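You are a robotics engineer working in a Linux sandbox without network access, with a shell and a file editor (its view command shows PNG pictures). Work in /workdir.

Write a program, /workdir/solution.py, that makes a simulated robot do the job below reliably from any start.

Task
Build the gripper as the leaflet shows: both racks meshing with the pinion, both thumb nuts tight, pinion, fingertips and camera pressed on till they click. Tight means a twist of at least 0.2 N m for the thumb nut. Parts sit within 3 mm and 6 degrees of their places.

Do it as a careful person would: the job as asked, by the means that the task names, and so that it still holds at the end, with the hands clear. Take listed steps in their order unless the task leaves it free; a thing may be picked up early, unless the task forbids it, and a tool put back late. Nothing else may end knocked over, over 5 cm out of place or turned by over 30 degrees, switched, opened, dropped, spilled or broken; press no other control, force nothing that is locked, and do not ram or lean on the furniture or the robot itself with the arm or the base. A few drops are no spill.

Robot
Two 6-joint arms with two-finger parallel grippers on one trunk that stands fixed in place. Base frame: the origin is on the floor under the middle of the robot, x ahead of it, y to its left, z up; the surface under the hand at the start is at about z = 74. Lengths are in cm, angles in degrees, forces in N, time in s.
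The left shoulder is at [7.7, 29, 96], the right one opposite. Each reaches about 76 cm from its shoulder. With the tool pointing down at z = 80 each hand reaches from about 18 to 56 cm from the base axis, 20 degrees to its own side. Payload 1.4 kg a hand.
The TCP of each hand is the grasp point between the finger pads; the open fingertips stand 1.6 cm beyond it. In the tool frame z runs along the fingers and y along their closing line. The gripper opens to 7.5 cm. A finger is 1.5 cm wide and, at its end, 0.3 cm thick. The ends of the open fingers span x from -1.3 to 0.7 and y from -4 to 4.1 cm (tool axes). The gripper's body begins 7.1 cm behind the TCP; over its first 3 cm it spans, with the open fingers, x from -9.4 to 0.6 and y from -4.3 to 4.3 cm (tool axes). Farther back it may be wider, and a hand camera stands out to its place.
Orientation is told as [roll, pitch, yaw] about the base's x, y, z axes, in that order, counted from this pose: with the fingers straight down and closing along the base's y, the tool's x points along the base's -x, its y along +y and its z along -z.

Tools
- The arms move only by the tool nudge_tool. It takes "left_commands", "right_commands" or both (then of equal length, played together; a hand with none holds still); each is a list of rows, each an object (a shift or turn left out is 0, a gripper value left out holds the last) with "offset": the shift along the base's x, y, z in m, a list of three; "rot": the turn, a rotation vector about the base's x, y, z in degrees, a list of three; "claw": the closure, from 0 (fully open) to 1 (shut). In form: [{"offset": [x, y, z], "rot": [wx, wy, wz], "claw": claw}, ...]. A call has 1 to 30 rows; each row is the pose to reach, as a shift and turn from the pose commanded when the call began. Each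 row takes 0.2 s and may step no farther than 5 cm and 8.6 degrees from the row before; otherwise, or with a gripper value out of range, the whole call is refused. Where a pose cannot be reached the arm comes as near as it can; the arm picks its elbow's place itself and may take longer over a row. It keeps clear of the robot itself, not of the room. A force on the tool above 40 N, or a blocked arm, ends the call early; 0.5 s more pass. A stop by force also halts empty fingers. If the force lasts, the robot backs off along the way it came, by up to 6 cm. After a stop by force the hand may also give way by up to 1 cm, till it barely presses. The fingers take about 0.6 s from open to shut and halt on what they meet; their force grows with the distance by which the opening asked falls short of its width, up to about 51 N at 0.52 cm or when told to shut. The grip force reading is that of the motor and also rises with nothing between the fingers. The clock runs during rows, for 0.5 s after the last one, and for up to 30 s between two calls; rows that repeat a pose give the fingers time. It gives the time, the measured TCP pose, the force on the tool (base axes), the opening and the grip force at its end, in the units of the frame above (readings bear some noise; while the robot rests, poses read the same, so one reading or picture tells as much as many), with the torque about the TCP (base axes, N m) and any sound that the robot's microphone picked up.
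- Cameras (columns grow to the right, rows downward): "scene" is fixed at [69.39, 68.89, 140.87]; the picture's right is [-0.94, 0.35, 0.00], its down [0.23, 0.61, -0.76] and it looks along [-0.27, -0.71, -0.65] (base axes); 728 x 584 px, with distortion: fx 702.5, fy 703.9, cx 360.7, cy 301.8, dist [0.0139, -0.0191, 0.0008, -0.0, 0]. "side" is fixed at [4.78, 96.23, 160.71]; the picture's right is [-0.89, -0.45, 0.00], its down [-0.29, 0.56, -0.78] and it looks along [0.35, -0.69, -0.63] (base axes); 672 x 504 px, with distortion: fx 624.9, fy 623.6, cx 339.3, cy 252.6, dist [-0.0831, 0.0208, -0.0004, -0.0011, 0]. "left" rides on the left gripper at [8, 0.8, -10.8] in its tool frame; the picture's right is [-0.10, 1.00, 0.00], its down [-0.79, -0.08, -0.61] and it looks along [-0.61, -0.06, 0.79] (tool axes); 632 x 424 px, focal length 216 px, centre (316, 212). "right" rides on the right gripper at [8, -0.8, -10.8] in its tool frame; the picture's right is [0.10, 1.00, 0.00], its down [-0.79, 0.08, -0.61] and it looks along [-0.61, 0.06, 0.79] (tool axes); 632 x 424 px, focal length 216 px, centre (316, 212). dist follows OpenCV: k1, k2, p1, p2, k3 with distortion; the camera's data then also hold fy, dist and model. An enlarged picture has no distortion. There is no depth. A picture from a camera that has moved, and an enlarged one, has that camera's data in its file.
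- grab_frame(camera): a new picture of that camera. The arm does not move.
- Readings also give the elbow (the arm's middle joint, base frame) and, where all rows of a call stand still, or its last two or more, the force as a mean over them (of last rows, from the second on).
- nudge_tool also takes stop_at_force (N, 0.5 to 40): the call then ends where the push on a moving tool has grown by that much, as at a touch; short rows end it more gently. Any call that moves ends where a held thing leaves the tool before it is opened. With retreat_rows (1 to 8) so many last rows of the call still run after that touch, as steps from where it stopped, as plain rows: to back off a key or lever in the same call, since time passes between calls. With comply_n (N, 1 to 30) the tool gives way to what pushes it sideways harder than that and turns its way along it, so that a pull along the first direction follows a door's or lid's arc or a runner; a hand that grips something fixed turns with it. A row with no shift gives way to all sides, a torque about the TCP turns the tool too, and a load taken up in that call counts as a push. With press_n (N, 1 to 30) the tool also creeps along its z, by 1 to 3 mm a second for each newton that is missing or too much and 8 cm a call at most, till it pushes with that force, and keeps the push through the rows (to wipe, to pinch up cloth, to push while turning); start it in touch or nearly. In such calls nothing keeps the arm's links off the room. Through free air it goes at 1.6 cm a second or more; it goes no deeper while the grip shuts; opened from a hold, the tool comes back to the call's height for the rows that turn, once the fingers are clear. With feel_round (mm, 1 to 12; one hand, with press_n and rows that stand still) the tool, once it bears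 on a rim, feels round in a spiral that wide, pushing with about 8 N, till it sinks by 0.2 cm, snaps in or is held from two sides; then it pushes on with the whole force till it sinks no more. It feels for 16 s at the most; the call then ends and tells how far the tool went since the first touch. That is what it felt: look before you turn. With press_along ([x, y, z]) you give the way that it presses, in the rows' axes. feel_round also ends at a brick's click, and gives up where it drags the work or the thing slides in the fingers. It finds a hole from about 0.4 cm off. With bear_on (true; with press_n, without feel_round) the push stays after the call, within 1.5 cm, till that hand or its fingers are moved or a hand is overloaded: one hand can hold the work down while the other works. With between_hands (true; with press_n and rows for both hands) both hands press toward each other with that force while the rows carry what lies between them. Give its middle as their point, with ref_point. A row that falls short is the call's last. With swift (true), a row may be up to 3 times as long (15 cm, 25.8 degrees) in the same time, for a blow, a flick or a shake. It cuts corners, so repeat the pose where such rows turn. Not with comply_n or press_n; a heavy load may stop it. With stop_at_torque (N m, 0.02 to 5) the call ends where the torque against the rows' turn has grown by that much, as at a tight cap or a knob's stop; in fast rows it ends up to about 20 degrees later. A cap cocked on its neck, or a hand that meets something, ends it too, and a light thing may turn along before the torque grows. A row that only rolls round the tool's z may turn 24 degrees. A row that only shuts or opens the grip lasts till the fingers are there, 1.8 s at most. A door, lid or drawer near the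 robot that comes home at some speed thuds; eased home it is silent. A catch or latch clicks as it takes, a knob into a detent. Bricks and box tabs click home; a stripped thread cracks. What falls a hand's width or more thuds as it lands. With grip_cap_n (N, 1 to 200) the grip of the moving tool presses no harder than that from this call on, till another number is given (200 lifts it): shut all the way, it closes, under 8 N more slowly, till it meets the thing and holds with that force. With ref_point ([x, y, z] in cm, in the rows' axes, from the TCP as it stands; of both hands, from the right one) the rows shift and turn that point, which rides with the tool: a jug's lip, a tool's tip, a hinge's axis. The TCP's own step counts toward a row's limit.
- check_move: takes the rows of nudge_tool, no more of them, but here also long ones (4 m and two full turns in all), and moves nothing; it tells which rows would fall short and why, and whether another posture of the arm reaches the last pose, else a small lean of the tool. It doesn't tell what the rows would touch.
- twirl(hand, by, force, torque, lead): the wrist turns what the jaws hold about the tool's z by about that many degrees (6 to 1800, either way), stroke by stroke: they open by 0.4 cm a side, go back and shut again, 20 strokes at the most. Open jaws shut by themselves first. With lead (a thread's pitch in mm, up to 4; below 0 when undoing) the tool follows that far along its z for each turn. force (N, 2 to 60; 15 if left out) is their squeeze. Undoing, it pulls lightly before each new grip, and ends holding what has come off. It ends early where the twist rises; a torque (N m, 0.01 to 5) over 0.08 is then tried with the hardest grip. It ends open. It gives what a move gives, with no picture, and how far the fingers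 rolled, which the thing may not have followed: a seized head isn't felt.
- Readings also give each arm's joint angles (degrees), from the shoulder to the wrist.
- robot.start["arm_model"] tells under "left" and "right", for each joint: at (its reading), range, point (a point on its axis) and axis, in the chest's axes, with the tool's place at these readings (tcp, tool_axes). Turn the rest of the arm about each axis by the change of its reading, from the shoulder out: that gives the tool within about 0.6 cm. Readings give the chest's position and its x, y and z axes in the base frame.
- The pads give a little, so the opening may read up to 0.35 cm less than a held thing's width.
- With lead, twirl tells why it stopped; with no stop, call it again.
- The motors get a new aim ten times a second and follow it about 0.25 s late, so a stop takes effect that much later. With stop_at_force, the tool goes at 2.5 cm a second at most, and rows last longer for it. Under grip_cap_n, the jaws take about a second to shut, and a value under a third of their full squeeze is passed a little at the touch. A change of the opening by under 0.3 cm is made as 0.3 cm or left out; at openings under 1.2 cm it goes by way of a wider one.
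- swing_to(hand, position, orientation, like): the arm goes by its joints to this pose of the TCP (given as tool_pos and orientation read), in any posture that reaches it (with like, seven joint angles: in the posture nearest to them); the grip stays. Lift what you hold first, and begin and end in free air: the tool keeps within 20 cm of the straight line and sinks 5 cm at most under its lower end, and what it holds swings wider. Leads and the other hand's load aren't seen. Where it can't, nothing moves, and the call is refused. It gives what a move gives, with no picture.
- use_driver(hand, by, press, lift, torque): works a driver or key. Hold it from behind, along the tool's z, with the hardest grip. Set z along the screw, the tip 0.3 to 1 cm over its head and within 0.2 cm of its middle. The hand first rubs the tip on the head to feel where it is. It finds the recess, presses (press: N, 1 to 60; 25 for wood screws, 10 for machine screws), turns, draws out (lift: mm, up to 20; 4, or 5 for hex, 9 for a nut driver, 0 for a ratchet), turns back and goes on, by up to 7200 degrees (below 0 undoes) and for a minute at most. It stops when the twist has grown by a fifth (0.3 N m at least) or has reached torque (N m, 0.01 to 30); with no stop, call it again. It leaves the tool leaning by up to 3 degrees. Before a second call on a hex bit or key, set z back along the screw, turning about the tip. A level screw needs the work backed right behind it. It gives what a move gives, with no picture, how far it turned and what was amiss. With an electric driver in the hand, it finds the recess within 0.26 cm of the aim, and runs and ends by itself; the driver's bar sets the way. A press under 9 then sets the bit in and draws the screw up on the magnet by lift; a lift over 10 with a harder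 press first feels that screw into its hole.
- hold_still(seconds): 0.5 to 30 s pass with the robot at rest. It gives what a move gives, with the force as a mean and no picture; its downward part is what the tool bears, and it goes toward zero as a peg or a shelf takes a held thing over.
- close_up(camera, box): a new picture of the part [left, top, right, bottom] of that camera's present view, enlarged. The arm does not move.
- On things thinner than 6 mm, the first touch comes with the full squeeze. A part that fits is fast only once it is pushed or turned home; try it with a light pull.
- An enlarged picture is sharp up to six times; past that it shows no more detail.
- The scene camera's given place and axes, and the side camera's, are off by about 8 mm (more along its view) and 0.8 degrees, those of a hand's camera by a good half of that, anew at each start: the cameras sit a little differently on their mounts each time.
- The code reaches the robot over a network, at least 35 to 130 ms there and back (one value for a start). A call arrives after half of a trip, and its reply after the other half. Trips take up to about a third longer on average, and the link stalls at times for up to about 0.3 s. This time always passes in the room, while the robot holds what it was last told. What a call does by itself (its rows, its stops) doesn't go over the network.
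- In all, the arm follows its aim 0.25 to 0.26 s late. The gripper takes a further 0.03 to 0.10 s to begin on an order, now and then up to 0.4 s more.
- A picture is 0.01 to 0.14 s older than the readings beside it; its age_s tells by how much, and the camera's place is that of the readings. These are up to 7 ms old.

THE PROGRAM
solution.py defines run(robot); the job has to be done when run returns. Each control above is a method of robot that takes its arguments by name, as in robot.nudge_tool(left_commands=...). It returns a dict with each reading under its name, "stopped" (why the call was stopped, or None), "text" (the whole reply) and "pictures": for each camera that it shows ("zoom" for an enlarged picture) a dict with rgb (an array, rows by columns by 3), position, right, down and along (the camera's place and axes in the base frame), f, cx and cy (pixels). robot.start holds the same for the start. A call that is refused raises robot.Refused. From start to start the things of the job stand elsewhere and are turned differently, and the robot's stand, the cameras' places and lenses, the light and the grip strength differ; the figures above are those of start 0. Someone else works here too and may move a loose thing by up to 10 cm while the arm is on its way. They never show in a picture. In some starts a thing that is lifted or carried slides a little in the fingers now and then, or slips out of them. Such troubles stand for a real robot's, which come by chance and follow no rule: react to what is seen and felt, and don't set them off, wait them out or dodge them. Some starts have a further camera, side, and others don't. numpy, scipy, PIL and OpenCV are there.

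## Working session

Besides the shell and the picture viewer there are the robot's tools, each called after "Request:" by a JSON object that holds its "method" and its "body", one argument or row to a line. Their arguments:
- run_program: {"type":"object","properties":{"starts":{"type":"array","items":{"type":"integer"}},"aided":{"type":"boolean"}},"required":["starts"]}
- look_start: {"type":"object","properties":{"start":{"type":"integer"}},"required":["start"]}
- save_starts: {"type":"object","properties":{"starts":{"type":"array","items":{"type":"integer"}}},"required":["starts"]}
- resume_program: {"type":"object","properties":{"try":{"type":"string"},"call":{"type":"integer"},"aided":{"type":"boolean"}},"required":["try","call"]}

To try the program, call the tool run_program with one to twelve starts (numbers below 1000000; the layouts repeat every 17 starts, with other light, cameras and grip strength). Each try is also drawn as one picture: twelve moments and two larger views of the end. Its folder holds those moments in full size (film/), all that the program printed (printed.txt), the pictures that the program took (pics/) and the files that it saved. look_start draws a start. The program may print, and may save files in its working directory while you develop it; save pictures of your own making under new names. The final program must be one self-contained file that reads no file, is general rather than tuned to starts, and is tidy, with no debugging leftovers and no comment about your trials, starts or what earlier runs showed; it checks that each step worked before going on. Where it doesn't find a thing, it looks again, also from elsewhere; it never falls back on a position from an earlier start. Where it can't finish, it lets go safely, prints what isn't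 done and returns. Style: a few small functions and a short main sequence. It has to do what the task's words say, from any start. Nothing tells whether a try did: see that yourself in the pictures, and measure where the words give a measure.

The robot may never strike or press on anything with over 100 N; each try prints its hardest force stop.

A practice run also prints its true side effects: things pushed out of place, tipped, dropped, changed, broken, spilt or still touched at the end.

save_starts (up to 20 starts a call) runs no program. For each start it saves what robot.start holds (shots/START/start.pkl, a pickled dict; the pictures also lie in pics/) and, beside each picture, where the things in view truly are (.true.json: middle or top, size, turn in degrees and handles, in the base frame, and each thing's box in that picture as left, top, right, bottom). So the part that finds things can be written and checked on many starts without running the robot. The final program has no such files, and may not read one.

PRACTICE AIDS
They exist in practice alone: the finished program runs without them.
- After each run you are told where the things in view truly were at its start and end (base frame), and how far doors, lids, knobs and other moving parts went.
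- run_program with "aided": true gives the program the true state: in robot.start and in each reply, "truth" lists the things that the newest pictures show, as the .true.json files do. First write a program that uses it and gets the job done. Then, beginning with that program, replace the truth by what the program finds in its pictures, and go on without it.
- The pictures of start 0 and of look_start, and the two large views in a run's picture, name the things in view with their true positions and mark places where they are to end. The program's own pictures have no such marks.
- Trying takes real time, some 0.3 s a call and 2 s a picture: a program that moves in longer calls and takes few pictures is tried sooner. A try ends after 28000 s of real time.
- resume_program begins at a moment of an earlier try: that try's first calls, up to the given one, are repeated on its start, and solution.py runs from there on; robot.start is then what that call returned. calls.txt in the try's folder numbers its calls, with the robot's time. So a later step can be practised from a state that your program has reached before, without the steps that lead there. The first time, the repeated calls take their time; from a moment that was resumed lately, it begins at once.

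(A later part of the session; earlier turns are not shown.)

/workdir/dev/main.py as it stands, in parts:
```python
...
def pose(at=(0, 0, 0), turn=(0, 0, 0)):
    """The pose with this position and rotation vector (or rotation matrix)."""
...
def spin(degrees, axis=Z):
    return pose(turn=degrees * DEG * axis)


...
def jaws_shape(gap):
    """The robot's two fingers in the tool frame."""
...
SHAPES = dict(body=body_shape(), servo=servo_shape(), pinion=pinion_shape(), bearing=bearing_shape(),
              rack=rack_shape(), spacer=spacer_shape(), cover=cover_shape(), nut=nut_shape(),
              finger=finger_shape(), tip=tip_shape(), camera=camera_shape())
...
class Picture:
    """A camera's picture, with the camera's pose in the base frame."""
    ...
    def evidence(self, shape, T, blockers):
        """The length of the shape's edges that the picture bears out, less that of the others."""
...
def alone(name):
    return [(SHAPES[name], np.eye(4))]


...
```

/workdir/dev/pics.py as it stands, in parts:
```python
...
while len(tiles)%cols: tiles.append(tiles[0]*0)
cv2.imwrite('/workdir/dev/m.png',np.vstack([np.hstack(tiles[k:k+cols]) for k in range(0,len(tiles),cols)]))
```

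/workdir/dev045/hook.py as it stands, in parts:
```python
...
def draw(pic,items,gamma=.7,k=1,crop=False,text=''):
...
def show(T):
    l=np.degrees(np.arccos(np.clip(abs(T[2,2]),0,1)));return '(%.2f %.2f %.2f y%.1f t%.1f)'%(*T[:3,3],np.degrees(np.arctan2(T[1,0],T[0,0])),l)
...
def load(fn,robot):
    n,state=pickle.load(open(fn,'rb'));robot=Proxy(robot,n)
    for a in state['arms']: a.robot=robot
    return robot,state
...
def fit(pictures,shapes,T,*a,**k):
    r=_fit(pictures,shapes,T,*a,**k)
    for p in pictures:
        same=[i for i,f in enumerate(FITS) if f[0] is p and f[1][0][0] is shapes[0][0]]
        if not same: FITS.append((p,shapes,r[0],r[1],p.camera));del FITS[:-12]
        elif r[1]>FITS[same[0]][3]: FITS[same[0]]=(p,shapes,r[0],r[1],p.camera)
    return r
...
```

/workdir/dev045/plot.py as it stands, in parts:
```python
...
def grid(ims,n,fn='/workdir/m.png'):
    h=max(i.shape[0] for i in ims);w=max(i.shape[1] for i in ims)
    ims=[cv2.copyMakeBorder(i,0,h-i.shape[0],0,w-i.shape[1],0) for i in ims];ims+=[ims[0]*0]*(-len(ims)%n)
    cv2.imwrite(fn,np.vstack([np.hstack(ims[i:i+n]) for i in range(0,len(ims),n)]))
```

```bash
cd /workdir && cat dev046/rec.py; cat dev046/stuck.py; cat src/b_vis.py
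```

```text
"replays recorded runs and dumps what recognise saw"
import sys
src=open('replay.py').read().split("measure=M.measure")[0]
exec(src)
rec=M.recognise
def rec2(p,point,names,blockers,fallen=False,loose=.4):
    r=rec(p,point,names,blockers,fallen,loose)
    OUT.append(dict(kind='rec',run=run,call=R.n,names=names,file=p.file,camera=p.camera,tool=p.tool,gap=p.gap,point=point,blockers=thin(blockers),out=[(e,t.name,t.T) for e,t in r[:4]]));return r
M.recognise=rec2
loc=M.locate
def loc2(table,arm,thing,slide):
    T0=thing.T.copy();b=thin(table.blockers(thing.middle))
    try: loc(table,arm,thing,slide)
    finally:
        p=LAST[0];l=[x for x in LOG if x[0]=='pick'][-1]
        OUT.append(dict(kind='pick',run=run,call=R.n,name=thing.name,file=p.file,camera=p.camera,tool=p.tool,gap=p.gap,T=T0,slide=slide,blockers=b,out=(thing.T.copy(),l[1],l[2])))
M.locate=loc2
ch=M.check_hold
def ch2(arm,others=(),blockers=()):
    T0=arm.held.T.copy();n=R.n
    try: ch(arm,others,blockers)
    finally:
        if R.n>n:
            p=LAST[0];l=[x for x in LOG if x[0]=='held'][-1]
            OUT.append(dict(kind='hold',run=run,call=R.n,name=arm.held.name,width=arm.held.width,file=p.file,camera=p.camera,tool=p.tool,gap=p.gap,T=p.tool@T0,blockers=thin(blockers),others=[(o.file,o.camera) for o in others],out=(p.tool@arm.held.T,l[3]),first=l[2]))
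M.check_hold=ch2
for a in sys.argv[1:]:
    run,steps=a.split(':');steps=[int(x) for x in steps.split(',')]
    R=Replay(run);OUT.clear()
    for fn in sorted(glob.glob(R.dir+'/*begin*.pkl'),key=lambda f:int(os.path.basename(f).split('begin')[0])):
        if int(os.path.basename(fn).split('begin')[0]) not in steps: continue
        R.n,tb,_=pickle.load(open(fn,'rb'))
        for a in tb.arms: a.robot=R;a.reply={}
        try: M.persist(tb,M.build_in)
        except (End,M.Trouble) as e: print(run,os.path.basename(fn),repr(e))
    pickle.dump(OUT,open(f'/workdir/data/seen_{run}.pkl','wb'));print(run,len(OUT),flush=True)
"replays a step of a stress run; dumps the table where the planner gives up, and what recognise saw"
import sys
exec(open('rec.py').read().split("for a in sys.argv")[0].replace('r[:4]','r[:12]'))
M.true=lambda n:''
M.Proxy=type('P',(),dict(truth=[]))
exec(open('/workdir/dev/tail3.txt').read(),M.__dict__)
plan=M.plan
def plan2(table,thing,seat,off=False):
    try: return plan(table,thing,seat,off)
    except M.Trouble:
        keep=[(a.robot,a.reply) for a in table.arms]
        for a in table.arms: a.robot=a.reply=None
        pickle.dump((table,thing,seat),open(f'/workdir/data/stuck_{run}.pkl','wb'))
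        for a,k in zip(table.arms,keep): a.robot,a.reply=k
        raise End('stuck')
M.plan=plan2
for a in sys.argv[1:]:
    run,steps=a.split(':');steps=[int(x) for x in steps.split(',')]
    R=Replay(run);OUT.clear();M._dropped.clear()
    for fn in sorted(glob.glob(R.dir+'/*begin*.pkl'),key=lambda f:int(os.path.basename(f).split('begin')[0])):
        if int(os.path.basename(fn).split('begin')[0]) not in steps: continue
        R.n,tb,_=pickle.load(open(fn,'rb'))
        for a in tb.arms: a.robot=R;a.reply={}
        try: M.persist(tb,M.build_in)
        except (End,M.Trouble) as e: print(run,os.path.basename(fn),repr(e))
    pickle.dump(OUT,open(f'/workdir/data/seen_{run}.pkl','wb'));print(run,len(OUT),flush=True)
# ---------------------------------------------------------------- fitting shapes to pictures

class Picture:
    """A camera's picture, with the camera's pose in the base frame."""

    def __init__(self, data, camera=None):
        self.rgb = data["rgb"]
        self.f, self.centre = data["f"], np.array([data["cx"], data["cy"]]) - 0.5
        self.size = np.array(self.rgb.shape[1::-1])
        axes = Rotation.from_matrix(np.array([data["right"], data["down"], data["along"]]).T)
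        self.camera = pose(data["position"], axes.as_matrix()) if camera is None else camera
        self.smooth = cv2.GaussianBlur(self.rgb.astype(np.float32), (0, 0), 0.8)
        self.blockers, self.maps = [], {}

    def pixels(self, points):
        local = apply(inv(self.camera), points)
        return local[..., :2] / np.maximum(local[..., 2:], 0.1) * self.f + self.centre

    def on_plane(self, uv, z):
        """Where the rays through these pixels meet the level plane at height z."""
        uv = np.asarray(uv, float)
        rays = np.concatenate([(uv - self.centre) / self.f, np.ones_like(uv[..., :1])], -1) @ self.camera[:3, :3].T
        return self.camera[:3, 3] + rays * (z - self.camera[2, 3]) / np.minimum(rays[..., 2:], -1e-3)

    def hides(self, points, blockers):
        """Which points lie behind one of the (shape, pose, margin) blockers."""
        hidden = np.zeros(len(points), bool)
        for shape, T, margin in blockers:
            start = apply(inv(T), points)
            ray = apply(inv(T), self.camera[:3, 3]) - start
            for planes in shape.planes:
                rate = planes[:, :3] @ ray.T
                t = (margin - planes[:, 3:] - planes[:, :3] @ start.T) / np.where(rate == 0, 1e-9, rate)
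                hidden |= np.where(rate < 0, t, 0).max(0) < np.where(rate >= 0, t, 1).min(0)
        return hidden

    def edges(self, shape, T, blockers=(), every=1):
        """The shape's edge points that are in sight: in the base frame, as pixels, and their normals there."""
        E = shape.points[::every]
        centre, along, n1, n2 = E[:, :3], E[:, 3:6], E[:, 6:9], E[:, 9:12]
        view = unit(apply(inv(T), self.camera[:3, 3]) - centre)
        front1, front2 = (n1 * view).sum(1) > 0, (n2 * view).sum(1) > 0
        grazing = unit(np.cross(along, view))
        grazing *= np.sign((grazing * (n1 + n2)).sum(1))[:, None]
        points = apply(T, centre + E[:, 12:13] * np.where((front1 ^ front2)[:, None], grazing, unit(n1 + n2)))
        uv = self.pixels(points)
        seen = ((front1 ^ front2) | (front1 & front2 & (E[:, 13] == 0))) & ((uv > 3) & (uv < self.size - 4)).all(1)
        seen[seen] = ~self.hides(points[seen], [(shape, T, -0.025), *self.blockers, *blockers])
        points, uv = points[seen], uv[seen]
        d = unit(self.pixels(points + 0.01 * along[seen] @ T[:3, :3].T) - uv)
        return points, uv, np.c_[d[:, 1], -d[:, 0]]

    def steps(self, uv, normals, reach):
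        """How far along each normal the likeliest colour step lies, and how much it counts."""
        s = np.arange(-int(reach) - 3, int(reach) + 4.0)
        grid = uv[:, None] + s[:, None] * normals[:, None]
        across = np.c_[-normals[:, 1], normals[:, 0]][:, None]
        profile = sum(cv2.remap(self.smooth, (grid + k * across).astype(np.float32), None, cv2.INTER_LINEAR,
                                borderMode=cv2.BORDER_REPLICATE) for k in (-1.5, 0, 1.5)) / 3
        slope = np.linalg.norm(profile[:, 2:] - profile[:, :-2], axis=2) / 2
        slope *= np.sqrt(130 / (profile[:, 1:-1].mean((1, 2))[:, None] + 30))
        s, a, b, c = s[2:-2], slope[:, :-2], slope[:, 1:-1], slope[:, 2:]
        merit = np.where((b >= a) & (b > c) & (b > 1.5), b / (b + 6), 0) * np.exp(-0.5 * (s / (0.6 * reach)) ** 2)
        best = np.arange(len(uv)), merit.argmax(1)
        a, b, c = a[best], b[best], c[best]
        fraction = np.clip(0.5 * (a - c) / np.minimum(a - 2 * b + c, -1e-6), -0.5, 0.5)
        return s[best[1]] + fraction, np.where(merit[best] > 0, b / (b + 6), 0)

    def group_edges(self, shapes, T, blockers, every):
        """Like `edges`, for a rigid group of (shape, pose in the group)."""
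        placed = [(shape, T @ at, 0.02) for shape, at in shapes]
        found = [self.edges(shape, at, [*blockers, *placed[:i], *placed[i + 1:]], every) for i, (shape, at, _) in enumerate(placed)]
        return (np.vstack(column) for column in zip(*found))

    def misfit(self, shapes, T, blockers, reach):
        """A row for each edge point of the group: how far off it shows, its weight, and how the pose moves it."""
        points, uv, normals = self.group_edges(shapes, T, blockers, 1 + (reach > 6))
        if not len(points):
            return np.zeros((0, 8))
        local = apply(inv(self.camera), points)
        g = normals * self.f / local[:, 2:]
        g = np.c_[g, -(g * local[:, :2]).sum(1) / local[:, 2]] @ self.camera[:3, :3].T @ T[:3, :3]
        return np.column_stack([*self.steps(uv, normals, reach), g, np.cross(apply(inv(T), points), g)])

    def evidence(self, shape, T, blockers):
        """The length of the shape's edges that the picture bears out, less that of the others."""
        points, uv, normals = self.edges(shape, T, blockers)
        if len(points) < 12:
            return 0.0
        offset, weight = self.steps(uv, normals, 2)
        reach = 2.5 * shape.step
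        crowd = (1 - cdist(uv, uv) * apply(inv(self.camera), points)[:, 2] / self.f / reach).clip(0).sum(1)
        return float(((weight * (np.abs(offset) < 1.3) - 0.25) / crowd).sum() * reach)

    def edge_maps(self, scale):
        """How strongly the shrunken picture shows an edge, for each of twelve directions."""
        if scale not in self.maps:
            small = cv2.resize(self.smooth, None, fx=1 / scale, fy=1 / scale, interpolation=cv2.INTER_AREA)
            small = cv2.GaussianBlur(small, (0, 0), 0.6)
            gain = np.sqrt(130 / (small.mean(2, keepdims=True) + 30))
            gx, gy = (cv2.Sobel(small, -1, k, 1 - k, scale=1 / 8) * gain for k in (1, 0))
            maps = []
            for c, s in ring(1, 24)[:12]:
                g = np.linalg.norm(gx * c + gy * s, axis=2) - 1.5 * np.linalg.norm(gy * c - gx * s, axis=2)
                maps.append(cv2.GaussianBlur((g.clip(0) / (g.clip(0) + 6)).astype(np.float32), (0, 0), 0.8))
            self.maps[scale] = np.array(maps)
        return self.maps[scale]

    def slide(self, shapes, T, reach, blockers=(), level_=False):
        """Shifts the group across the view (or along the table) by up to `reach` to where its edges match best."""
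        points, uv, normals = self.group_edges(shapes, T, blockers, 2)
        if len(points) < 8:
            return T, 0.0
        depth = apply(inv(self.camera), points)[:, 2].mean()
        scale = int(np.clip(np.ptp(uv, axis=0).max() / 45, 2, 6))
        r = int(reach * self.f / depth / scale) + 1
        maps = np.pad(self.edge_maps(scale), ((0, 0), (r + 1, r + 1), (r + 1, r + 1)))
        k = np.round(np.arctan2(normals[:, 1], normals[:, 0]) * 12 / np.pi).astype(int) % 12
        u, v = np.round((uv + 0.5) / scale + 0.5).astype(int).T
        match = np.lib.stride_tricks.sliding_window_view(maps, (2 * r + 1, 2 * r + 1), (1, 2))[k, v, u].mean(0)
        moved = (np.array(np.unravel_index(match.argmax(), match.shape))[::-1] - r) * scale
        middle = points.mean(0)
        if level_:
            shift = self.on_plane(self.pixels(middle) + moved, middle[2]) - middle
        else:
            shift = self.camera[:3, :2] @ moved * depth / self.f
        return pose(shift) @ T, float(match.max())

    def silhouette(self, placed, scale=1):
        """Which pixels of the shrunken picture these (shape, pose, ...) cover."""
        mask = np.zeros(self.size[::-1] // scale, np.uint8)
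        for shape, T, *_ in placed:
            for solid in shape.solids:
                corners = (self.pixels(apply(T, solid)) + 0.5) / scale - 0.5
                cv2.fillConvexPoly(mask, cv2.convexHull((corners.clip(-5000, 5000) * 8).astype(np.int32)), 1, shift=3)
        return mask

    def hues(self):
        """How much green there is against red and against blue."""
        logs = np.log(cv2.GaussianBlur(self.smooth, (0, 0), 0.5 + self.f / 1000) + 4)
        return logs[..., 1] - logs[..., 0], logs[..., 1] - logs[..., 2]

    def mat(self):
        """Which pixels show the green mat."""
        if "mat" not in self.maps:
            against_red, against_blue = self.hues()
            green = self.maps["mat"] = (against_red > 0.13) & (against_blue > 0.04)
            if green.mean() > 0.02:
                bright = self.smooth[..., 1] > 0.22 * np.median(self.smooth[green, 1])
                green &= bright & (against_red > 0.42 * np.median(against_red[green]))
        return self.maps["mat"].astype(np.uint8)

    def on_grid(self, mask, points):
        """The mask's values where these points show in it; 0 outside the picture."""
        return cv2.remap(mask.astype(np.float32), self.pixels(points).clip(-9, 9999).astype(np.float32), None, cv2.INTER_LINEAR)

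    def standing(self, blockers):
        """The shrunken picture as 1 where something stands out from the mat, -1 on the mat, and 0 on the blockers."""
        scale = 4 if self.f > 400 else 2
        off_mat = cv2.resize(1 - 2 * self.mat().astype(np.float32), self.size // scale, interpolation=cv2.INTER_AREA)
        return off_mat * (1 - self.silhouette([*self.blockers, *blockers], scale))

    def cut_out(self, shapes, T, standing, reach):
        """Shifts the shapes along the table by up to `reach`, to where they cover best what stands out from it."""
        scale = self.size[0] // standing.shape[1]
        mask = self.silhouette([(shape, T) for shape in shapes], scale)
        band = cv2.dilate(mask, np.ones((7, 7), np.uint8)) - mask
        x, y, w, h = cv2.boundingRect(band)
        if mask.sum() < 10 or band.sum() < 10:
            return T, 0.0
        middle = apply(T, shapes[0].middle)
        r = int(reach * self.f / apply(inv(self.camera), middle)[2] / scale) + 1
        pattern = (mask / mask.sum() - band / band.sum())[y:y + h, x:x + w].astype(np.float32)
        match = cv2.matchTemplate(np.pad(standing, r)[y:y + h + 2 * r, x:x + w + 2 * r], pattern, cv2.TM_CCORR)
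        _, best, _, at = cv2.minMaxLoc(match)
        return pose(self.on_plane(self.pixels(middle) + scale * (np.array(at) - r), middle[2]) - middle) @ T, best / 2


def fit(pictures, shapes, T, spread, reach=12, blockers=(), prior=None, axes=None):
    """Refines the pose T of a group whose edges show within `reach` pixels; gives it with a score from 0 to 1.

    `spread` tells how far it may shift and turn from the prior, along the group's or the given axes.
    """
    prior = T if prior is None else prior
    frame = np.kron(np.eye(2), np.eye(3) if axes is None else axes[:3, :3].T @ T[:3, :3])
    stiffness = frame.T @ np.diag(1 / np.square(spread)) @ frame
    for reach in [r for r in (24, 16, 12, 8, 5, 3, 2, 2) if r <= reach]:
        rows = np.vstack([picture.misfit(shapes, T, blockers, reach) for picture in pictures])
        if len(rows) < 12:
            return T, 0.0
        offset, weight, J, x = rows[:, 0], rows[:, 1], rows[:, 2:], np.zeros(6)
        for width in (reach, 0.6 * reach, 0.4 * reach):
            w = weight / (1 + ((offset - J @ x) / width) ** 2) ** 2 / (1 + 0.3 * reach) ** 2
            x = np.linalg.solve(J.T @ (J * w[:, None]) + stiffness, J.T @ (w * offset) + stiffness @ change(T, prior))
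        T = T @ pose(x[:3], x[3:])
    return T, float(np.mean(weight * (np.abs(offset - J @ x) < 1.3)))


def alone(name):
    return [(SHAPES[name], np.eye(4))]
```

```bash
cd /workdir && cat src/a_geo.py
```

```text
"""Builds the gripper of the leaflet from the parts that lie on the table.

The hand cameras fit edge models of the parts, first to find them, then to line the held part up
with its seat. Lengths are in cm and angles in radians; poses are 4 x 4 matrices.
"""
from collections import Counter
from contextlib import suppress
from functools import cache
from itertools import islice, product

import cv2
import numpy as np
from scipy.optimize import least_squares
from scipy.spatial import ConvexHull
from scipy.spatial.distance import cdist
from scipy.spatial.transform import Rotation

X, Y, Z = np.eye(3)
DEG = np.pi / 180
TABLE = 74.0


class Trouble(Exception):
    """A step did not work out."""


# ---------------------------------------------------------------- poses

def unit(v):
    return v / (np.linalg.norm(v, axis=-1, keepdims=True) + 1e-12)


def pose(at=(0, 0, 0), turn=(0, 0, 0)):
    """The pose with this position and rotation vector (or rotation matrix)."""
    turn = np.asarray(turn, float)
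    T = np.eye(4)
    T[:3, :3] = turn if turn.ndim == 2 else cv2.Rodrigues(turn)[0]
    T[:3, 3] = at
    return T


def spin(degrees, axis=Z):
    return pose(turn=degrees * DEG * axis)


def inv(T):
    return pose(-T[:3, :3].T @ T[:3, 3], T[:3, :3].T)


def apply(T, points):
    return points @ T[:3, :3].T + T[:3, 3]


def rotvec(R):
    return Rotation.from_matrix(R[:3, :3]).as_rotvec()


def change(A, B):
    """Shift and turn from pose A to pose B, in A's axes."""
    D = inv(A) @ B
    return np.r_[D[:3, 3], rotvec(D)]


def error(A, B):
    """Shift and turn from pose A to pose B, in the base axes."""
    return np.r_[B[:3, 3] - A[:3, 3], rotvec(B[:3, :3] @ A[:3, :3].T)]


def raised(T, height):
    return pose(height * Z) @ T


def level(T):
    """The pose turned by the least angle that brings its steepest axis upright."""
    k = np.abs(T[2, :3]).argmax()
    axis = T[:3, k] * np.sign(T[2, k])
    return pose(T[:3, 3], spin(np.arccos(min(axis[2], 1)) / DEG, unit(np.cross(axis, Z)))[:3, :3] @ T[:3, :3])


def turned(axis, angle, v):
    """Vectors v turned about one axis, each by its own angle."""
    c, s = np.cos(angle)[..., None], np.sin(angle)[..., None]
    return v * c + np.cross(axis, v) * s + axis * (v @ axis)[..., None] * (1 - c)


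def angle_about(axis, a, b):
    return np.arctan2(np.cross(a, b) @ axis, (a * b).sum(-1) - (a @ axis) * (b @ axis))


# ---------------------------------------------------------------- shapes of the parts

def rect(x0, x1, y0, y1):
    return np.array([[x0, y0], [x1, y0], [x1, y1], [x0, y1]], float)


def ring(r, n, x=0, y=0):
    a = np.arange(n) * 2 * np.pi / n
    return np.c_[x + r * np.cos(a), y + r * np.sin(a)]


class Shape:
    """A thing as convex solids and as points along its edges.

    A row of `points` holds the centre of the edge's rounding, the edge's direction, the normals of
    its two faces, the rounding's radius, and whether the edge shows only as an outline.
    """

    def __init__(self, step=0.08):
        self.step, self.points, self.solids, self.planes = step, np.zeros((0, 14)), [], []

    def edge(self, a, b, n1, n2, round_=0, outline=False):
        a, b, n1, n2 = (np.array(v, float) for v in (a, b, n1, n2))
        length = np.linalg.norm(b - a)
        spare = 0 if outline else min(round_ + 0.03, length / 4)
        n = max(1, round((length - 2 * spare) / self.step))
        along = spare + (length - 2 * spare) * (np.arange(n)[:, None] + 0.5) / n
        centres = a + unit(b - a) * along - round_ * (n1 + n2) / (1 + n1 @ n2)
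        rest = np.tile(np.r_[unit(b - a), n1, n2, round_, outline], (n, 1))
        self.points = np.vstack([self.points, np.c_[centres, rest]])
        return self

    def rim(self, corners, z, up=1, side=1, round_=0, closed=True):
        """A level polygon of edges; `up` -1 on an underside, `side` -1 round a hole, 0 to count only with that face in view."""
        for a, b in zip(corners if closed else corners[:-1], np.roll(corners, -1, 0)):
            self.edge([*a, z], [*b, z], up * Z, side * unit(np.cross([*(b - a), 0], Z)), round_)
        return self

    def circle(self, r, z, x=0, y=0, up=1, side=1, round_=0):
        n = max(16, round(2 * np.pi * r / self.step))
        out, top = np.c_[ring(1, n), np.zeros(n)], np.tile(up * Z, (n, 1))
        centres = [x, y, z] + out * r - round_ * (top + side * out)
        rows = np.c_[centres, np.cross(Z, out), top, side * out, np.full(n, round_), np.zeros(n)]
        self.points = np.vstack([self.points, rows])
        return self

    def uprights(self, corners, z0, z1, round_=0, outline=False):
        normals = unit(np.cross(np.c_[np.roll(corners, -1, 0) - corners, np.zeros(len(corners))], Z))
        for p, n1, n2 in zip(corners, np.roll(normals, 1, 0), normals):
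            self.edge([*p, z0], [*p, z1], n1, n2, round_, outline)
        return self

    def prism(self, corners, z0, z1):
        return self.hull([[*p, z] for z in (z0, z1) for p in corners])

    def box(self, x0, x1, y0, y1, z0, z1, round_=0, foot=False):
        corners = rect(x0, x1, y0, y1)
        self.rim(corners, z1, round_=round_).uprights(corners, z0, z1, round_)
        cut = 0.6 * round_ * (round_ > 0.07)
        self.hull([[x - dx * np.sign(x - corners[:, 0].mean()), y - dy * np.sign(y - corners[:, 1].mean()), z]
                   for x, y in corners for dx, dy, z in ((0, cut, z0), (cut, 0, z0), (0, cut, z1 - cut), (cut, 0, z1 - cut), (cut, cut, z1))])
        return self.rim(corners, z0, -1, round_=round_) if foot else self

    def rod(self, r, z0, z1, x=0):
        return self.uprights(rect(x - r, x + r, -r, r), z0, z1, r, True).prism(ring(r, 12, x), z0, z1)

    def hull(self, vertices):
        self.solids.append(np.array(vertices, float))
        self.planes.append(np.unique(ConvexHull(vertices).equations.round(5), axis=0))
        self.vertices = np.vstack(self.solids)
        self.middle = (self.vertices.min(0) + self.vertices.max(0)) / 2
        self.radius = np.linalg.norm(self.vertices - self.middle, axis=1).max()
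        return self

    def cloud(self):
        """Points about a centimetre apart that fill the boxes round the solids."""
        return np.vstack([list(product(*(np.linspace(a, b, int(b - a) + 2) for a, b in zip(solid.min(0), solid.max(0)))))
                          for solid in self.solids])

    def distance(self, points):
        """Roughly how far outside the shape these points lie."""
        return np.min([(points @ planes[:, :3].T + planes[:, 3]).max(-1) for planes in self.planes], 0)


def body_shape():
    s = Shape(0.12).box(-6.6, 6.6, -2.9, 2.9, 0, 3.14)
    s.rim(rect(-1.06, 3.06, -1.05, 1.05), 3.14, side=-1).rim(rect(-3.65, 4.42, -2.41, -1.34), 3.14, side=-1)
    s.rim(np.array([[3.65, 2.41], [-4.42, 2.41], [-4.42, 1.34], [3.2, 1.34]]), 3.14, side=-1, closed=False)
    for x in (-5.2, 5.2):
        s.rod(0.295, 3.14, 7.4, x).circle(0.2, 7.5, x)
    return s.box(-1.39, 1.39, -4.8, -2.8, 0, 1.72).box(-0.59, 0.59, -4.2, -3.66, 1.72, 2.82, 0.03)


def servo_shape():
    s = Shape().box(-1, 3, -1, 1, 0, 3.75, 0.06, True).box(-1.7, 3.7, -0.9, 0.9, 2.8, 3.05, 0.03, True)
    for x, y in product((-1.4, 3.41), (-0.5, 0.5)):
        s.circle(0.205, 3.05, x, y)
    return s.rod(0.66, 3.75, 3.9).circle(0.66, 3.9).rod(0.29, 3.9, 4.33).circle(0.22, 4.4)


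def pinion_shape():
    s = Shape(0.06)
    for k, side in product(range(16), (1, -1)):
        flank = np.array([[1.02, -0.158 * side, 0], [1.35, -0.054 * side, 0]])[::side]
        flank = apply(spin(22.5 * k), flank)[:, :2]
        s.rim(flank, 1.0, closed=False).rim(flank, 0, -1, 0, closed=False)
    return s.prism(ring(1.35, 16), 0, 1.0).rod(0.38, 1.0, 1.7).circle(0.285, 1.79).circle(0.38, 0, up=-1, side=0)


def bearing_shape():
    s = Shape(0.06).rod(1.1, 0.04, 0.64).circle(1.1, 0.64).circle(1.1, 0.04, up=-1)
    return s.circle(0.922, 0.68).circle(0.568, 0.68)


def rack_shape():
    s = Shape().box(-3.2, 3.2, -0.486, 0.486, 0, 2.69, 0.04, True)
    s.box(1.22, 2.36, -0.405, 0.405, 2.6, 4.81, 0.06)
    for x, side in product(-3.007 + 0.4712 * np.arange(11), (1, -1)):
        s.rim(np.array([[x + 0.16 * side, 0.486], [x + 0.042 * side, 0.83]])[::side], 2.69, closed=False)
    return s.prism(rect(-3.15, 1.85, 0.4, 0.8), 1.83, 2.69)


def spacer_shape():
    s = Shape(0.05).rod(0.7, 0, 2.3).circle(0.7, 2.3, round_=0.03).circle(0.7, 0, up=-1, round_=0.03)
    return s.circle(0.33, 2.24, side=-1).circle(0.33, 0.06, up=-1, side=-1)


def cover_shape():
    s = Shape(0.12).box(-6.6, 6.6, -2.9, 2.9, 0, 0.65, foot=True)
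    for z, up, side in ((0.65, 1, -1), (0, -1, 0)):
        s.circle(1.18, z, up=up, side=side)
        for k in (1, -1):
            s.circle(0.36, z, k * 5.2, 0, up, side).rim(k * rect(-3.85, -0.55, 1.37, 2.35), z, up, side)
    return s


def nut_shape():
    s = Shape(0.06).rod(1.25, 0.5, 1.2).circle(1.25, 1.2).circle(1.25, 0.5, up=-1)
    s.circle(1.15, 1.3, side=0).circle(0.32, 1.3, side=-1).circle(1.15, 0.4, up=-1, side=0)
    s.circle(0.785, 0, up=-1).circle(0.415, 0, up=-1, side=0).circle(0.32, 0.1, up=-1, side=-1)
    return s.rod(0.785, 0, 0.4).prism(ring(0.8, 12), 0.4, 1.3)


def finger_shape():
    s = Shape().box(-0.95, 0.95, -0.75, 2.76, 0, 1.6, 0.02, True)
    s.rim(rect(-0.635, 0.635, -0.435, 0.435), 1.6, side=-1).rim(rect(-0.635, 0.635, -0.435, 0.435), 0, -1, 0)
    return s.box(-0.645, 0.645, 0.99, 2.76, 1.5, 3.97, 0.06).box(-0.4, 0.4, 1.085, 2.66, 3.9, 6.0, 0.06)


def tip_shape():
    sleeve = rect(-0.745, 0.745, -1.145, 1.145)
    s = Shape(0.05).rim(sleeve, 0, -1).uprights(sleeve, 0, 2.05).prism(sleeve, 0, 2.05)
    s.rim(sleeve[:2], 2.04, closed=False).rim(sleeve[2:], 2.04, closed=False).rim(rect(-0.43, 0.43, -0.83, 0.83), 0, -1, -1)
    return s.box(-0.745, 0.745, -1.145, 1.145, 2.11, 2.5, 0.17)


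def camera_shape():
    sleeve = rect(-1.105, 1.105, -0.8, 0.8)
    s = Shape(0.06).rim(sleeve, 0, -1).uprights(sleeve, 0, 1.15).prism(sleeve, 0, 1.15)
    s.rim(rect(-0.63, 0.63, -0.33, 0.33), 0, -1, -1).box(-1.1, 1.1, -0.795, 0.795, 1.15, 2.6, 0.08)
    return s.rod(0.585, 2.6, 3.17).circle(0.585, 3.21, round_=0.04)


def jaws_shape(gap):
    """The robot's two fingers in the tool frame."""
    s = Shape(0.1)
    for k in (1, -1):
        def line(xs, thickness=(0, 0, 0)):
            return [np.array([x, k * (gap / 2 + t), z]) for x, t, z in zip(xs, thickness, (1.53, -1.19, -4.3))]
        front, back = line((0.61, 0.66, 0.66)), line((-0.59, -2.57, -4.33))
        outer = line((0.66, 0.64, 0.64), (0.26, 0.76, 2.03))
        for i in (0, 1):
            s.edge(*back[i:i + 2], -k * Y, [-0.8, 0, 0.6]).edge(*front[i:i + 2], -k * Y, X, outline=True)
            s.edge(*outer[i:i + 2], X, unit(np.array([-0.1, k, 0.4])))
            s.hull(front[i:i + 2] + outer[i:i + 2] + back[i:i + 2] + [back[i] + k * 0.25 * Y, back[i + 1] + k * 0.5 * Y])
        s.edge(front[0], back[0], -k * Y, Z).edge(front[0], outer[0], X, Z)
        s.prism(rect(-9.4, 0.7, *sorted((k * gap / 2, k * (gap / 2 + 2.6)))), -7.1, -4.3)
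    return s.prism(rect(-9.4, 1.0, -6, 6), -10, -6.4)


SHAPES = dict(body=body_shape(), servo=servo_shape(), pinion=pinion_shape(), bearing=bearing_shape(),
              rack=rack_shape(), spacer=spacer_shape(), cover=cover_shape(), nut=nut_shape(),
              finger=finger_shape(), tip=tip_shape(), camera=camera_shape())
STANDS = dict(bearing=(1.2, Shape().rod(1.7, -1.2, -0.75).rod(0.6, -0.75, 0).rod(0.35, 0, 0.5)),
              cover=(1.4, Shape().box(-5.4, 5.4, -3.6, 3.6, -1.4, -0.9).box(-4, -2.8, -3.5, 3.5, -0.9, 0)
                     .box(2.8, 4, -3.5, 3.5, -0.9, 0)))
```

```bash
cd /workdir && ls dev045 dev046; cat dev045/replay.py | head -70; ls runs/046_start79/*.pkl; cat dev/tail.txt 2>/dev/null | head -80
```

```text
dev045:
hook.py
main.py
plot.py
rec.py
replay.py
stuck.py
surv.py

dev046:
main.py
rec.py
stuck.py
surv.py
"replays recorded runs step by step and dumps what pick and check_hold saw"
from hook import *
import re
class End(Exception): pass
class Replay:
    class Refused(Exception): pass
    def __init__(s,run):
        s.dir='/workdir/runs/'+run;s.calls={};fs=sorted((f for f in glob.glob(s.dir+'/pics/*.png') if not os.path.basename(f).startswith('000')),key=lambda f:int(os.path.basename(f).split('_')[0]));k=0
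        for b in re.split(r'(?m)^#(?=\d+ )',open(s.dir+'/replies.txt').read())[1:]:
            h,t=b.split('\n',1);n,name=h.split()[:2];r=dict(text=t,stopped=None)
            for l in t.split('\n'):
                if l.startswith('stopped'): r['stopped']=l
                elif ': ' in l:
                    a,v=l.split(': ',1)
                    try: r[a]=json.loads(v)
                    except Exception: r[a]=v
            if name in('close_up','grab_frame'): r['file']=fs[k];k+=1
            s.calls[int(n)]=name,r
    def __getattr__(s,k):
        def g(**a):
            s.n+=1
            if s.n not in s.calls: raise s.Refused()
            name,r=s.calls[s.n]
            if name!=k: raise End((s.n,name,k))
            if 'file' in r:
                d=json.load(open(r['file'][:-3]+'json'));d['rgb']=cv2.imread(r['file'])[...,::-1].copy();s.file=r['file']
                return dict(r,pictures={'zoom':d,a['camera']:d})
            return r
        return g
def thin(b): return [(next((n for n,x in M.SHAPES.items() if x is sh),None),T,m) for sh,T,m in b]
OUT=[];look=M.Arm.look;LOG=[]
def look2(arm,*a,**k):
    p=look(arm,*a,**k);p.file=R.file;p.gap=arm.gap;p.tool=arm.tool();LAST[0]=p;return p
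LAST=[None];M.Arm.look=look2;M.log=lambda *a:LOG.append(a)
measure=M.measure
def measure2(arm,shapes,T,spread,slide=0.,blockers=()):
    r=measure(arm,shapes,T,spread,slide,blockers);p=LAST[0]
    OUT.append(dict(kind='pick',run=run,call=R.n,name=thin([(shapes[0][0],0,0)])[0][0],file=p.file,camera=p.camera,tool=p.tool,gap=p.gap,T=T,spread=spread,slide=slide,blockers=thin(blockers),out=r));return r
M.measure=measure2;ch=M.check_hold
def ch2(arm,others=(),blockers=()):
    T0=arm.held.T.copy();n=R.n
    try: ch(arm,others,blockers)
    finally:
        if R.n>n:
            p=LAST[0];l=[x for x in LOG if x[0]=='held'][-1]
            OUT.append(dict(kind='hold',run=run,call=R.n,name=arm.held.name,width=arm.held.width,file=p.file,camera=p.camera,tool=p.tool,gap=p.gap,T=p.tool@T0,blockers=thin(blockers),others=len(others),out=(p.tool@arm.held.T,l[3]),first=l[2]))
M.check_hold=ch2
for run in sys.argv[1:]:
    R=Replay(run);OUT.clear()
    for fn in sorted(glob.glob(R.dir+'/*begin*.pkl'),key=lambda f:int(os.path.basename(f).split('begin')[0])):
        R.n,tb,_=pickle.load(open(fn,'rb'))
        for a in tb.arms: a.robot=R;a.reply={}
        try: M.persist(tb,M.build_in)
        except (End,M.Trouble) as e: print(run,os.path.basename(fn),repr(e))
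    pickle.dump(OUT,open(f'/workdir/data/seen_{run}.pkl','wb'));print(run,len(OUT),flush=True)
runs/046_start79/1begin_148.pkl
runs/046_start79/2begin_254.pkl
runs/046_start79/start.pkl


def true(name):
    return ""


def true_hold(arm, T):
    return ""


def checkpoint(*a, **k):
    pass


def log(*items):
    print(*(f"[{' '.join(f'{v:.1f}' for v in i * np.repeat([10, 1 / DEG], 3))}]" if np.shape(i) == (6,) else
            round(i, 2) if isinstance(i, float) else i for i in items), file=open('log.txt', 'a'))
```

```bash
cd /workdir && cp dev045/hook.py dev045/replay.py dev045/plot.py dev046/ && cd dev046 && cat hook.py && sed -i 's/def rec2(p,point,names,blockers,fallen=False,loose=.4):/def rec2(p,point,names,blockers=(),stands=(),fallen=False,loose=.4):/; s/r=rec(p,point,names,blockers,fallen,loose)/r=rec(p,point,names,blockers,stands,fallen,loose)/; s/r\[:4\]/r[:30]/' rec.py && time python3 rec.py 046_start79:1 && cat plot.py
```

```text
"""development wrapper: records pictures, prints, and draws overlays"""
import sys,pickle,time,cv2,numpy as np,os
import main as M
np.set_printoptions(precision=2,suppress=True,linewidth=200)
NAMES={'gripper body':'body','servo':'servo','ball bearing':'bearing','cover plate':'cover','gear rack':'rack','black spacer':'spacer','gripper finger':'finger','brass pinion':'pinion','thumb nut':'nut','rubber fingertip':'tip','wrist camera':'camera'}
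def draw(pic,items,gamma=.7,k=1,crop=False,text=''):
    im=cv2.resize((255*(pic.rgb[...,::-1]/255.)**gamma).astype(np.uint8),None,fx=k,fy=k,interpolation=cv2.INTER_CUBIC);U=[np.zeros((0,2))]
    for i,(shape,T) in enumerate(items):
        P,uv,N=pic.edges(shape,T,[(s,t,.02) for j,(s,t) in enumerate(items) if j!=i]);U.append(uv)
        if not len(P): continue
        d,w=pic.steps(uv,N,2)
        for p,ok in zip((uv+.5)*k-.5,(np.abs(d)<1.3)&(w>0)): cv2.circle(im,tuple(np.round(p*16).astype(int)),10,(0,255,255) if ok else (255,0,255),-1,cv2.LINE_AA,4)
    U=np.vstack(U)*k
    if crop and len(U): a=np.maximum(U.min(0)-25,0).astype(int);b=(U.max(0)+25).astype(int);im=im[a[1]:b[1],a[0]:b[0]].copy()
    cv2.putText(im,text,(3,14),0,.45,(255,255,255),1,cv2.LINE_AA);return im
def pack(pic): return dict(rgb=pic.rgb,f=pic.f,cx=pic.centre[0]+.5,cy=pic.centre[1]+.5,right=pic.camera[:3,0],down=pic.camera[:3,1],along=pic.camera[:3,2],position=pic.camera[:3,3])
import json,glob
def true_pose(t):
    n=NAMES[t['name']];yaw=t['yaw']+dict(rack=180,finger=180,tip=255).get(n,0)
    R=M.spin(yaw)
    if t['tilt']>45 or (n in('tip','camera') and t['foot_top_z'][1]-t['foot_top_z'][0]<2): R=R@(M.spin(90,M.Y) if n=='tip' else M.spin(90,M.X))
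    return n,M.raised(M.laid(n,R,np.array(t['centre'][:2])),t['foot_top_z'][0]-74)
def true_things(s):
    th={}
    for f in glob.glob(f'/workdir/shots/{s%17}/pics/*.true.json'):
        for t in json.load(open(f))['things']: th[(t['name'],tuple(t['centre']))]=t
    return list(th.values())
def true_table(things,arms=None):
    tb=M.Table(arms)
    for t in things:
        n,T=true_pose(t)
        if n=='body': tb.body=T;continue
        tb.loose.append(M.Thing(n,T))
        if n in M.STANDS: tb.stands.append(M.Thing('stand',T,M.STANDS[n][1]))
    return tb
class Fake:
    def __init__(s,n): s.start=pickle.load(open(f'/workdir/shots/{n}/start.pkl','rb'))
def show(T):
    l=np.degrees(np.arccos(np.clip(abs(T[2,2]),0,1)));return '(%.2f %.2f %.2f y%.1f t%.1f)'%(*T[:3,3],np.degrees(np.arctan2(T[1,0],T[0,0])),l)
def err(e): return '[%.1f %.1f %.1f mm|%.1f %.1f %.1f]'%(*(e[:3]*10),*np.degrees(e[3:]))
import copy
class Proxy:
    "counts calls, keeps the last truth"
    def __init__(s,robot,n=0): s._r=robot;s.start=robot.start;s.n=n;s.truth=robot.start.get('truth',[]);s.last=robot.start;s.pics=0;s.limit=3300
    def __getattr__(s,k):
        if k.startswith('_'): raise AttributeError(k)
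        f=getattr(s._r,k)
        if isinstance(f,type): return f
        def g(**a):
            s.n+=1
            if s.n>s.limit: raise RuntimeError('dev abort')
            r=f(**a);s.last=r if 't' in r else s.last;s.pics+=k in('close_up','grab_frame')
            if r.get('truth'): s.truth=r['truth']
            with open('replies.txt','a') as o: o.write(f"#{s.n} {k} {({x:y for x,y in a.items() if 'commands' not in x})} rows={len(a.get('left_commands',a.get('right_commands',[])))}\n{r['text']}\n")
            if r.get('stopped') or r.get('heard'): M.log('#%d'%s.n,'stopped:',r.get('stopped'),'heard:',r.get('heard'))
            return r
        return g
def save(fn,robot,state):
    for a in state['arms']: a.robot=None
    pickle.dump((robot.n,state),open(fn,'wb'))
    for a in state['arms']: a.robot=robot
    print('saved',fn,'call',robot.n)
def load(fn,robot):
    n,state=pickle.load(open(fn,'rb'));robot=Proxy(robot,n)
    for a in state['arms']: a.robot=robot
    return robot,state
def start_no(): return int(os.getcwd().split('start')[-1].split('_')[0])
FITS=[]
_fit=M.fit
def fit(pictures,shapes,T,*a,**k):
    r=_fit(pictures,shapes,T,*a,**k)
    for p in pictures:
        same=[i for i,f in enumerate(FITS) if f[0] is p and f[1][0][0] is shapes[0][0]]
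        if not same: FITS.append((p,shapes,r[0],r[1],p.camera));del FITS[:-12]
        elif r[1]>FITS[same[0]][3]: FITS[same[0]]=(p,shapes,r[0],r[1],p.camera)
    return r
KEEP=[False];M.fit=fit
def sheet(fn='fits.png',n=4,w=380,sel=slice(None)):
    from plot import grid
    ims=[]
    for i,(p,sh,T,sc,cam) in list(enumerate(FITS))[sel]:
        T=p.camera@M.inv(cam)@T
        im=draw(p,[(s,T@at) for s,at in sh],crop=True)[::-1,::-1];k=min(w/im.shape[1],w*.75/im.shape[0]);im=cv2.resize(im,None,fx=k,fy=k,interpolation=cv2.INTER_AREA)
        cv2.putText(im,f'{i} {sc:.2f}',(3,14),0,.45,(255,255,255),1,cv2.LINE_AA);ims.append(im)
    if ims: grid(ims,n,fn)
def rel(robot,name,near=None):
    "true centre of a part in the body frame"
    b=[t for t in robot.truth if t['name']=='gripper body']
    if not b: return None
    B=true_pose(b[0])[1];o=[]
    for t in robot.truth:
        if NAMES.get(t['name'])==name:
            c=M.apply(M.inv(B),np.array(t['centre']))
            if np.linalg.norm(c[:2])<9: o.append('(%.2f %.2f foot %.1f top %.1f yaw %.0f tilt %.0f)'%(c[0],c[1],t['foot_top_z'][0]-74,t['foot_top_z'][1]-74,(t['yaw']-b[0]['yaw']+180)%360-180,t['tilt']))
    return ' '.join(o)+' body %s %s'%(b[0]['centre'],b[0]['yaw'])
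def extra(r):
    import re
    return ' | '.join(l for l in r['text'].splitlines() if not re.match(r'(left_|right_|chest|left joints|right joints)',l))
class Session:
    "a development run with checkpoints"
    def __init__(s,robot,fn=None):
        s.t0=time.time();s.table=None;s.robot=Proxy(robot)
        if fn:
            s.robot.n,s.table,s.side=pickle.load(open('/workdir/runs/'+fn,'rb'))
            for a in s.table.arms: a.robot=s.robot;a.read(robot.start)
            s.table.free_twists=getattr(s.table,'free_twists',[.12])
        M.checkpoint=s.checkpoint;M.true=s.true;init=M.Table.__init__
        def grab(t,arms):
            init(t,arms);s.table=s.table or t
        M.Table.__init__=grab
        look=M.Arm.look
        def keep(arm,*a,**k):
            p=look(arm,*a,**k);M.log('#%d'%s.robot.n) if 0 else None;return p
        M.Arm.look=keep
    def true(s,name):
        if name is None:
            s.sheet();return 'call %d t %s'%(s.robot.n,s.robot.last.get('t'))
        return rel(s.robot,name)
    def sheet(s): sheet('fits%d.jpg'%s.robot.n,n=4,w=300,sel=slice(-12,None))
    def checkpoint(s,tag,side=None):
        arms=s.table.arms;keep=[(a.reply,a.lens.smooth,a.lens.rgb) for a in arms]
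        for a in arms: a.robot=a.reply=a.lens.smooth=a.lens.rgb=None
        pickle.dump((s.robot.n,s.table,side),open(f'{len(s.table.built)}{tag}_{s.robot.n}.pkl','wb'))
        for a,k in zip(arms,keep): a.robot=s.robot;a.reply,a.lens.smooth,a.lens.rgb=k
        if tag=='begin': M.log('STEP',len(s.table.built),'call',s.robot.n,'t',s.robot.last.get('t'),'real %.0f cpu %.0f'%(time.time()-s.t0,time.process_time()))
    def arm(s): return s.table.arms[s.side=='right']
    def steps(s,end=16):
        try:
            while len(s.table.built)<end:
                s.checkpoint('begin');M.persist(s.table,M.build_in)
                if s.table.built[-1][0]=='nut': s.checkpoint('screw');[M.persist(s.table,M.screw_down,k) for k in range(len(s.table.built)-1,8,-1)]
        except M.Trouble as e: print('TROUBLE',e)
        s.checkpoint('begin')
046_start79 18
import numpy as np,cv2
def panel(series,w=420,h=300,title='',xl=None,yl=None,line=False):
    im=np.full((h,w,3),255,np.uint8)
    X=np.concatenate([np.asarray(s[0],float) for s in series]);Y=np.concatenate([np.asarray(s[1],float) for s in series])
    xl=xl or (X.min(),X.max());yl=yl or (Y.min(),Y.max())
    f=lambda x,y:(int(35+(x-xl[0])/(xl[1]-xl[0]+1e-9)*(w-45)),int(h-18-(y-yl[0])/(yl[1]-yl[0]+1e-9)*(h-35)))
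    for ax,l in enumerate((xl,yl)):
        st=10**np.floor(np.log10((l[1]-l[0]+1e-9)/3));st*=[1,2,5][int(np.searchsorted([7,15],(l[1]-l[0])/st))]
        for t in np.arange(np.ceil(l[0]/st)*st,l[1]+1e-9,st):
            a,b=(f(t,yl[0]),f(t,yl[1])) if ax==0 else (f(xl[0],t),f(xl[1],t))
            cv2.line(im,a,b,(220,220,220));cv2.putText(im,'%g'%round(t,6),(a[0]-8,h-4) if ax==0 else (0,a[1]+4),0,.35,(0,0,0))
    for s,c in zip(series,[(255,0,0),(0,0,255),(0,150,0),(0,140,255),(200,0,200),(0,0,0)]*3):
        P=[f(x,y) for x,y in zip(*s)]
        for p in P: cv2.circle(im,p,2,c,-1)
        if line: cv2.polylines(im,[np.array(P)],0,c)
    cv2.putText(im,title,(40,12),0,.45,(0,0,0));return im
def grid(ims,n,fn='/workdir/m.png'):
    h=max(i.shape[0] for i in ims);w=max(i.shape[1] for i in ims)
    ims=[cv2.copyMakeBorder(i,0,h-i.shape[0],0,w-i.shape[1],0) for i in ims];ims+=[ims[0]*0]*(-len(ims)%n)
    cv2.imwrite(fn,np.vstack([np.hstack(ims[i:i+n]) for i in range(0,len(ims),n)]))
real	0m14.908s
user	0m13.216s
sys	0m0.185s
```

```bash
cd /workdir/dev046 && cat > v79.py <<'E'
from hook import *
from plot import grid
O=pickle.load(open('/workdir/data/seen_046_start79.pkl','rb'))
def pic(o):
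    d=json.load(open(o['file'][:-3]+'json'));d['rgb']=cv2.imread(o['file'])[...,::-1].copy()
    p=M.Picture(d,o['camera']);p.blockers=[(M.jaws_shape(o['gap']),o['tool'],.04)];return p
ims=[];sh=M.SHAPES['servo']
for o in O:
    p=pic(o);bl=[(M.SHAPES[n],T,m) for n,T,m in o['blockers'] if n]
    if o['kind']=='rec':
        print([(round(e,1),n,show(T)) for e,n,T in o['out'][:6]]);T=o['out'][0][2]
    else: T=o['out'][0]
    F=T@M.pose([1,0,0])@M.spin(180)@M.pose([-1,0,0])
    F2,sc=M.fit([p],M.alone('servo'),F,[.1]*3+[.02]*3,8,bl)
    print(o['kind'],o['call'],'as is %.1f'%p.evidence(sh,T,bl),'flipped %.1f'%p.evidence(sh,F2,bl),'%.2f'%sc,show(T))
    im=draw(p,[(sh,T)],crop=True)[::-1,::-1];k=min(370/im.shape[1],280/im.shape[0]);im=cv2.resize(im,None,fx=k,fy=k,interpolation=cv2.INTER_AREA)
    cv2.putText(im,'%s %d'%(o['kind'],o['call']),(3,14),0,.45,(255,255,255),1);ims.append(im)
grid(ims[:12],4,'/workdir/dev/m.png')
E
python3 v79.py
```

```text
pick 152 as is 6.7 flipped 7.0 0.62 (66.98 -5.88 73.86 y-28.4 t0.9)
pick 154 as is 6.2 flipped 6.1 0.65 (66.93 -5.96 73.87 y-28.8 t0.2)
hold 163 as is 8.4 flipped 8.2 0.72 (66.61 -5.85 76.15 y-28.1 t2.2)
[(7.0, 'servo', '(49.72 -2.76 74.70 y42.7 t77.9)'), (3.4, 'servo', '(51.17 -1.39 74.86 y-137.7 t86.8)'), (3.3, 'servo', '(51.21 -1.41 74.81 y-137.0 t86.9)'), (3.2, 'servo', '(49.75 -2.78 74.78 y42.9 t86.2)'), (3.0, 'servo', '(49.69 -2.74 74.86 y42.3 t86.8)'), (1.9, 'servo', '(48.28 -0.36 77.95 y31.4 t15.5)')]
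rec 181 as is 10.0 flipped 11.8 0.62 (49.72 -2.76 74.70 y42.7 t77.9)
pick 183 as is 9.9 flipped 12.6 0.66 (49.84 -2.90 74.76 y42.8 t78.1)
pick 185 as is 9.5 flipped 10.4 0.59 (49.78 -2.99 74.77 y42.9 t78.1)
hold 189 as is 10.2 flipped 10.6 0.63 (49.56 -2.66 77.62 y41.7 t78.7)
hold 192 as is 8.9 flipped 12.5 0.72 (34.72 -9.16 76.29 y150.2 t1.6)
pick 200 as is 6.8 flipped 8.3 0.55 (34.71 -8.93 73.79 y150.5 t0.3)
pick 202 as is 7.4 flipped 8.6 0.64 (34.70 -8.92 73.81 y150.6 t0.6)
hold 211 as is 5.4 flipped 5.6 0.55 (34.56 -9.02 77.26 y150.9 t1.2)
hold 214 as is 5.6 flipped 6.7 0.59 (36.51 -24.90 79.19 y-139.9 t0.1)
hold 220 as is 4.3 flipped 6.4 0.57 (36.46 -24.97 79.26 y-140.0 t0.6)
hold 224 as is 4.5 flipped 5.7 0.54 (37.17 -25.03 77.47 y-139.7 t0.7)
hold 235 as is 4.6 flipped 6.1 0.56 (37.30 -25.03 77.48 y-139.9 t0.5)
hold 241 as is 4.4 flipped 6.1 0.56 (37.33 -24.96 77.46 y-140.1 t0.3)
hold 245 as is 5.1 flipped 4.6 0.50 (36.97 -25.08 76.37 y-140.6 t2.0)
hold 249 as is 3.6 flipped 4.1 0.50 (37.07 -25.07 74.33 y-140.1 t0.8)
```

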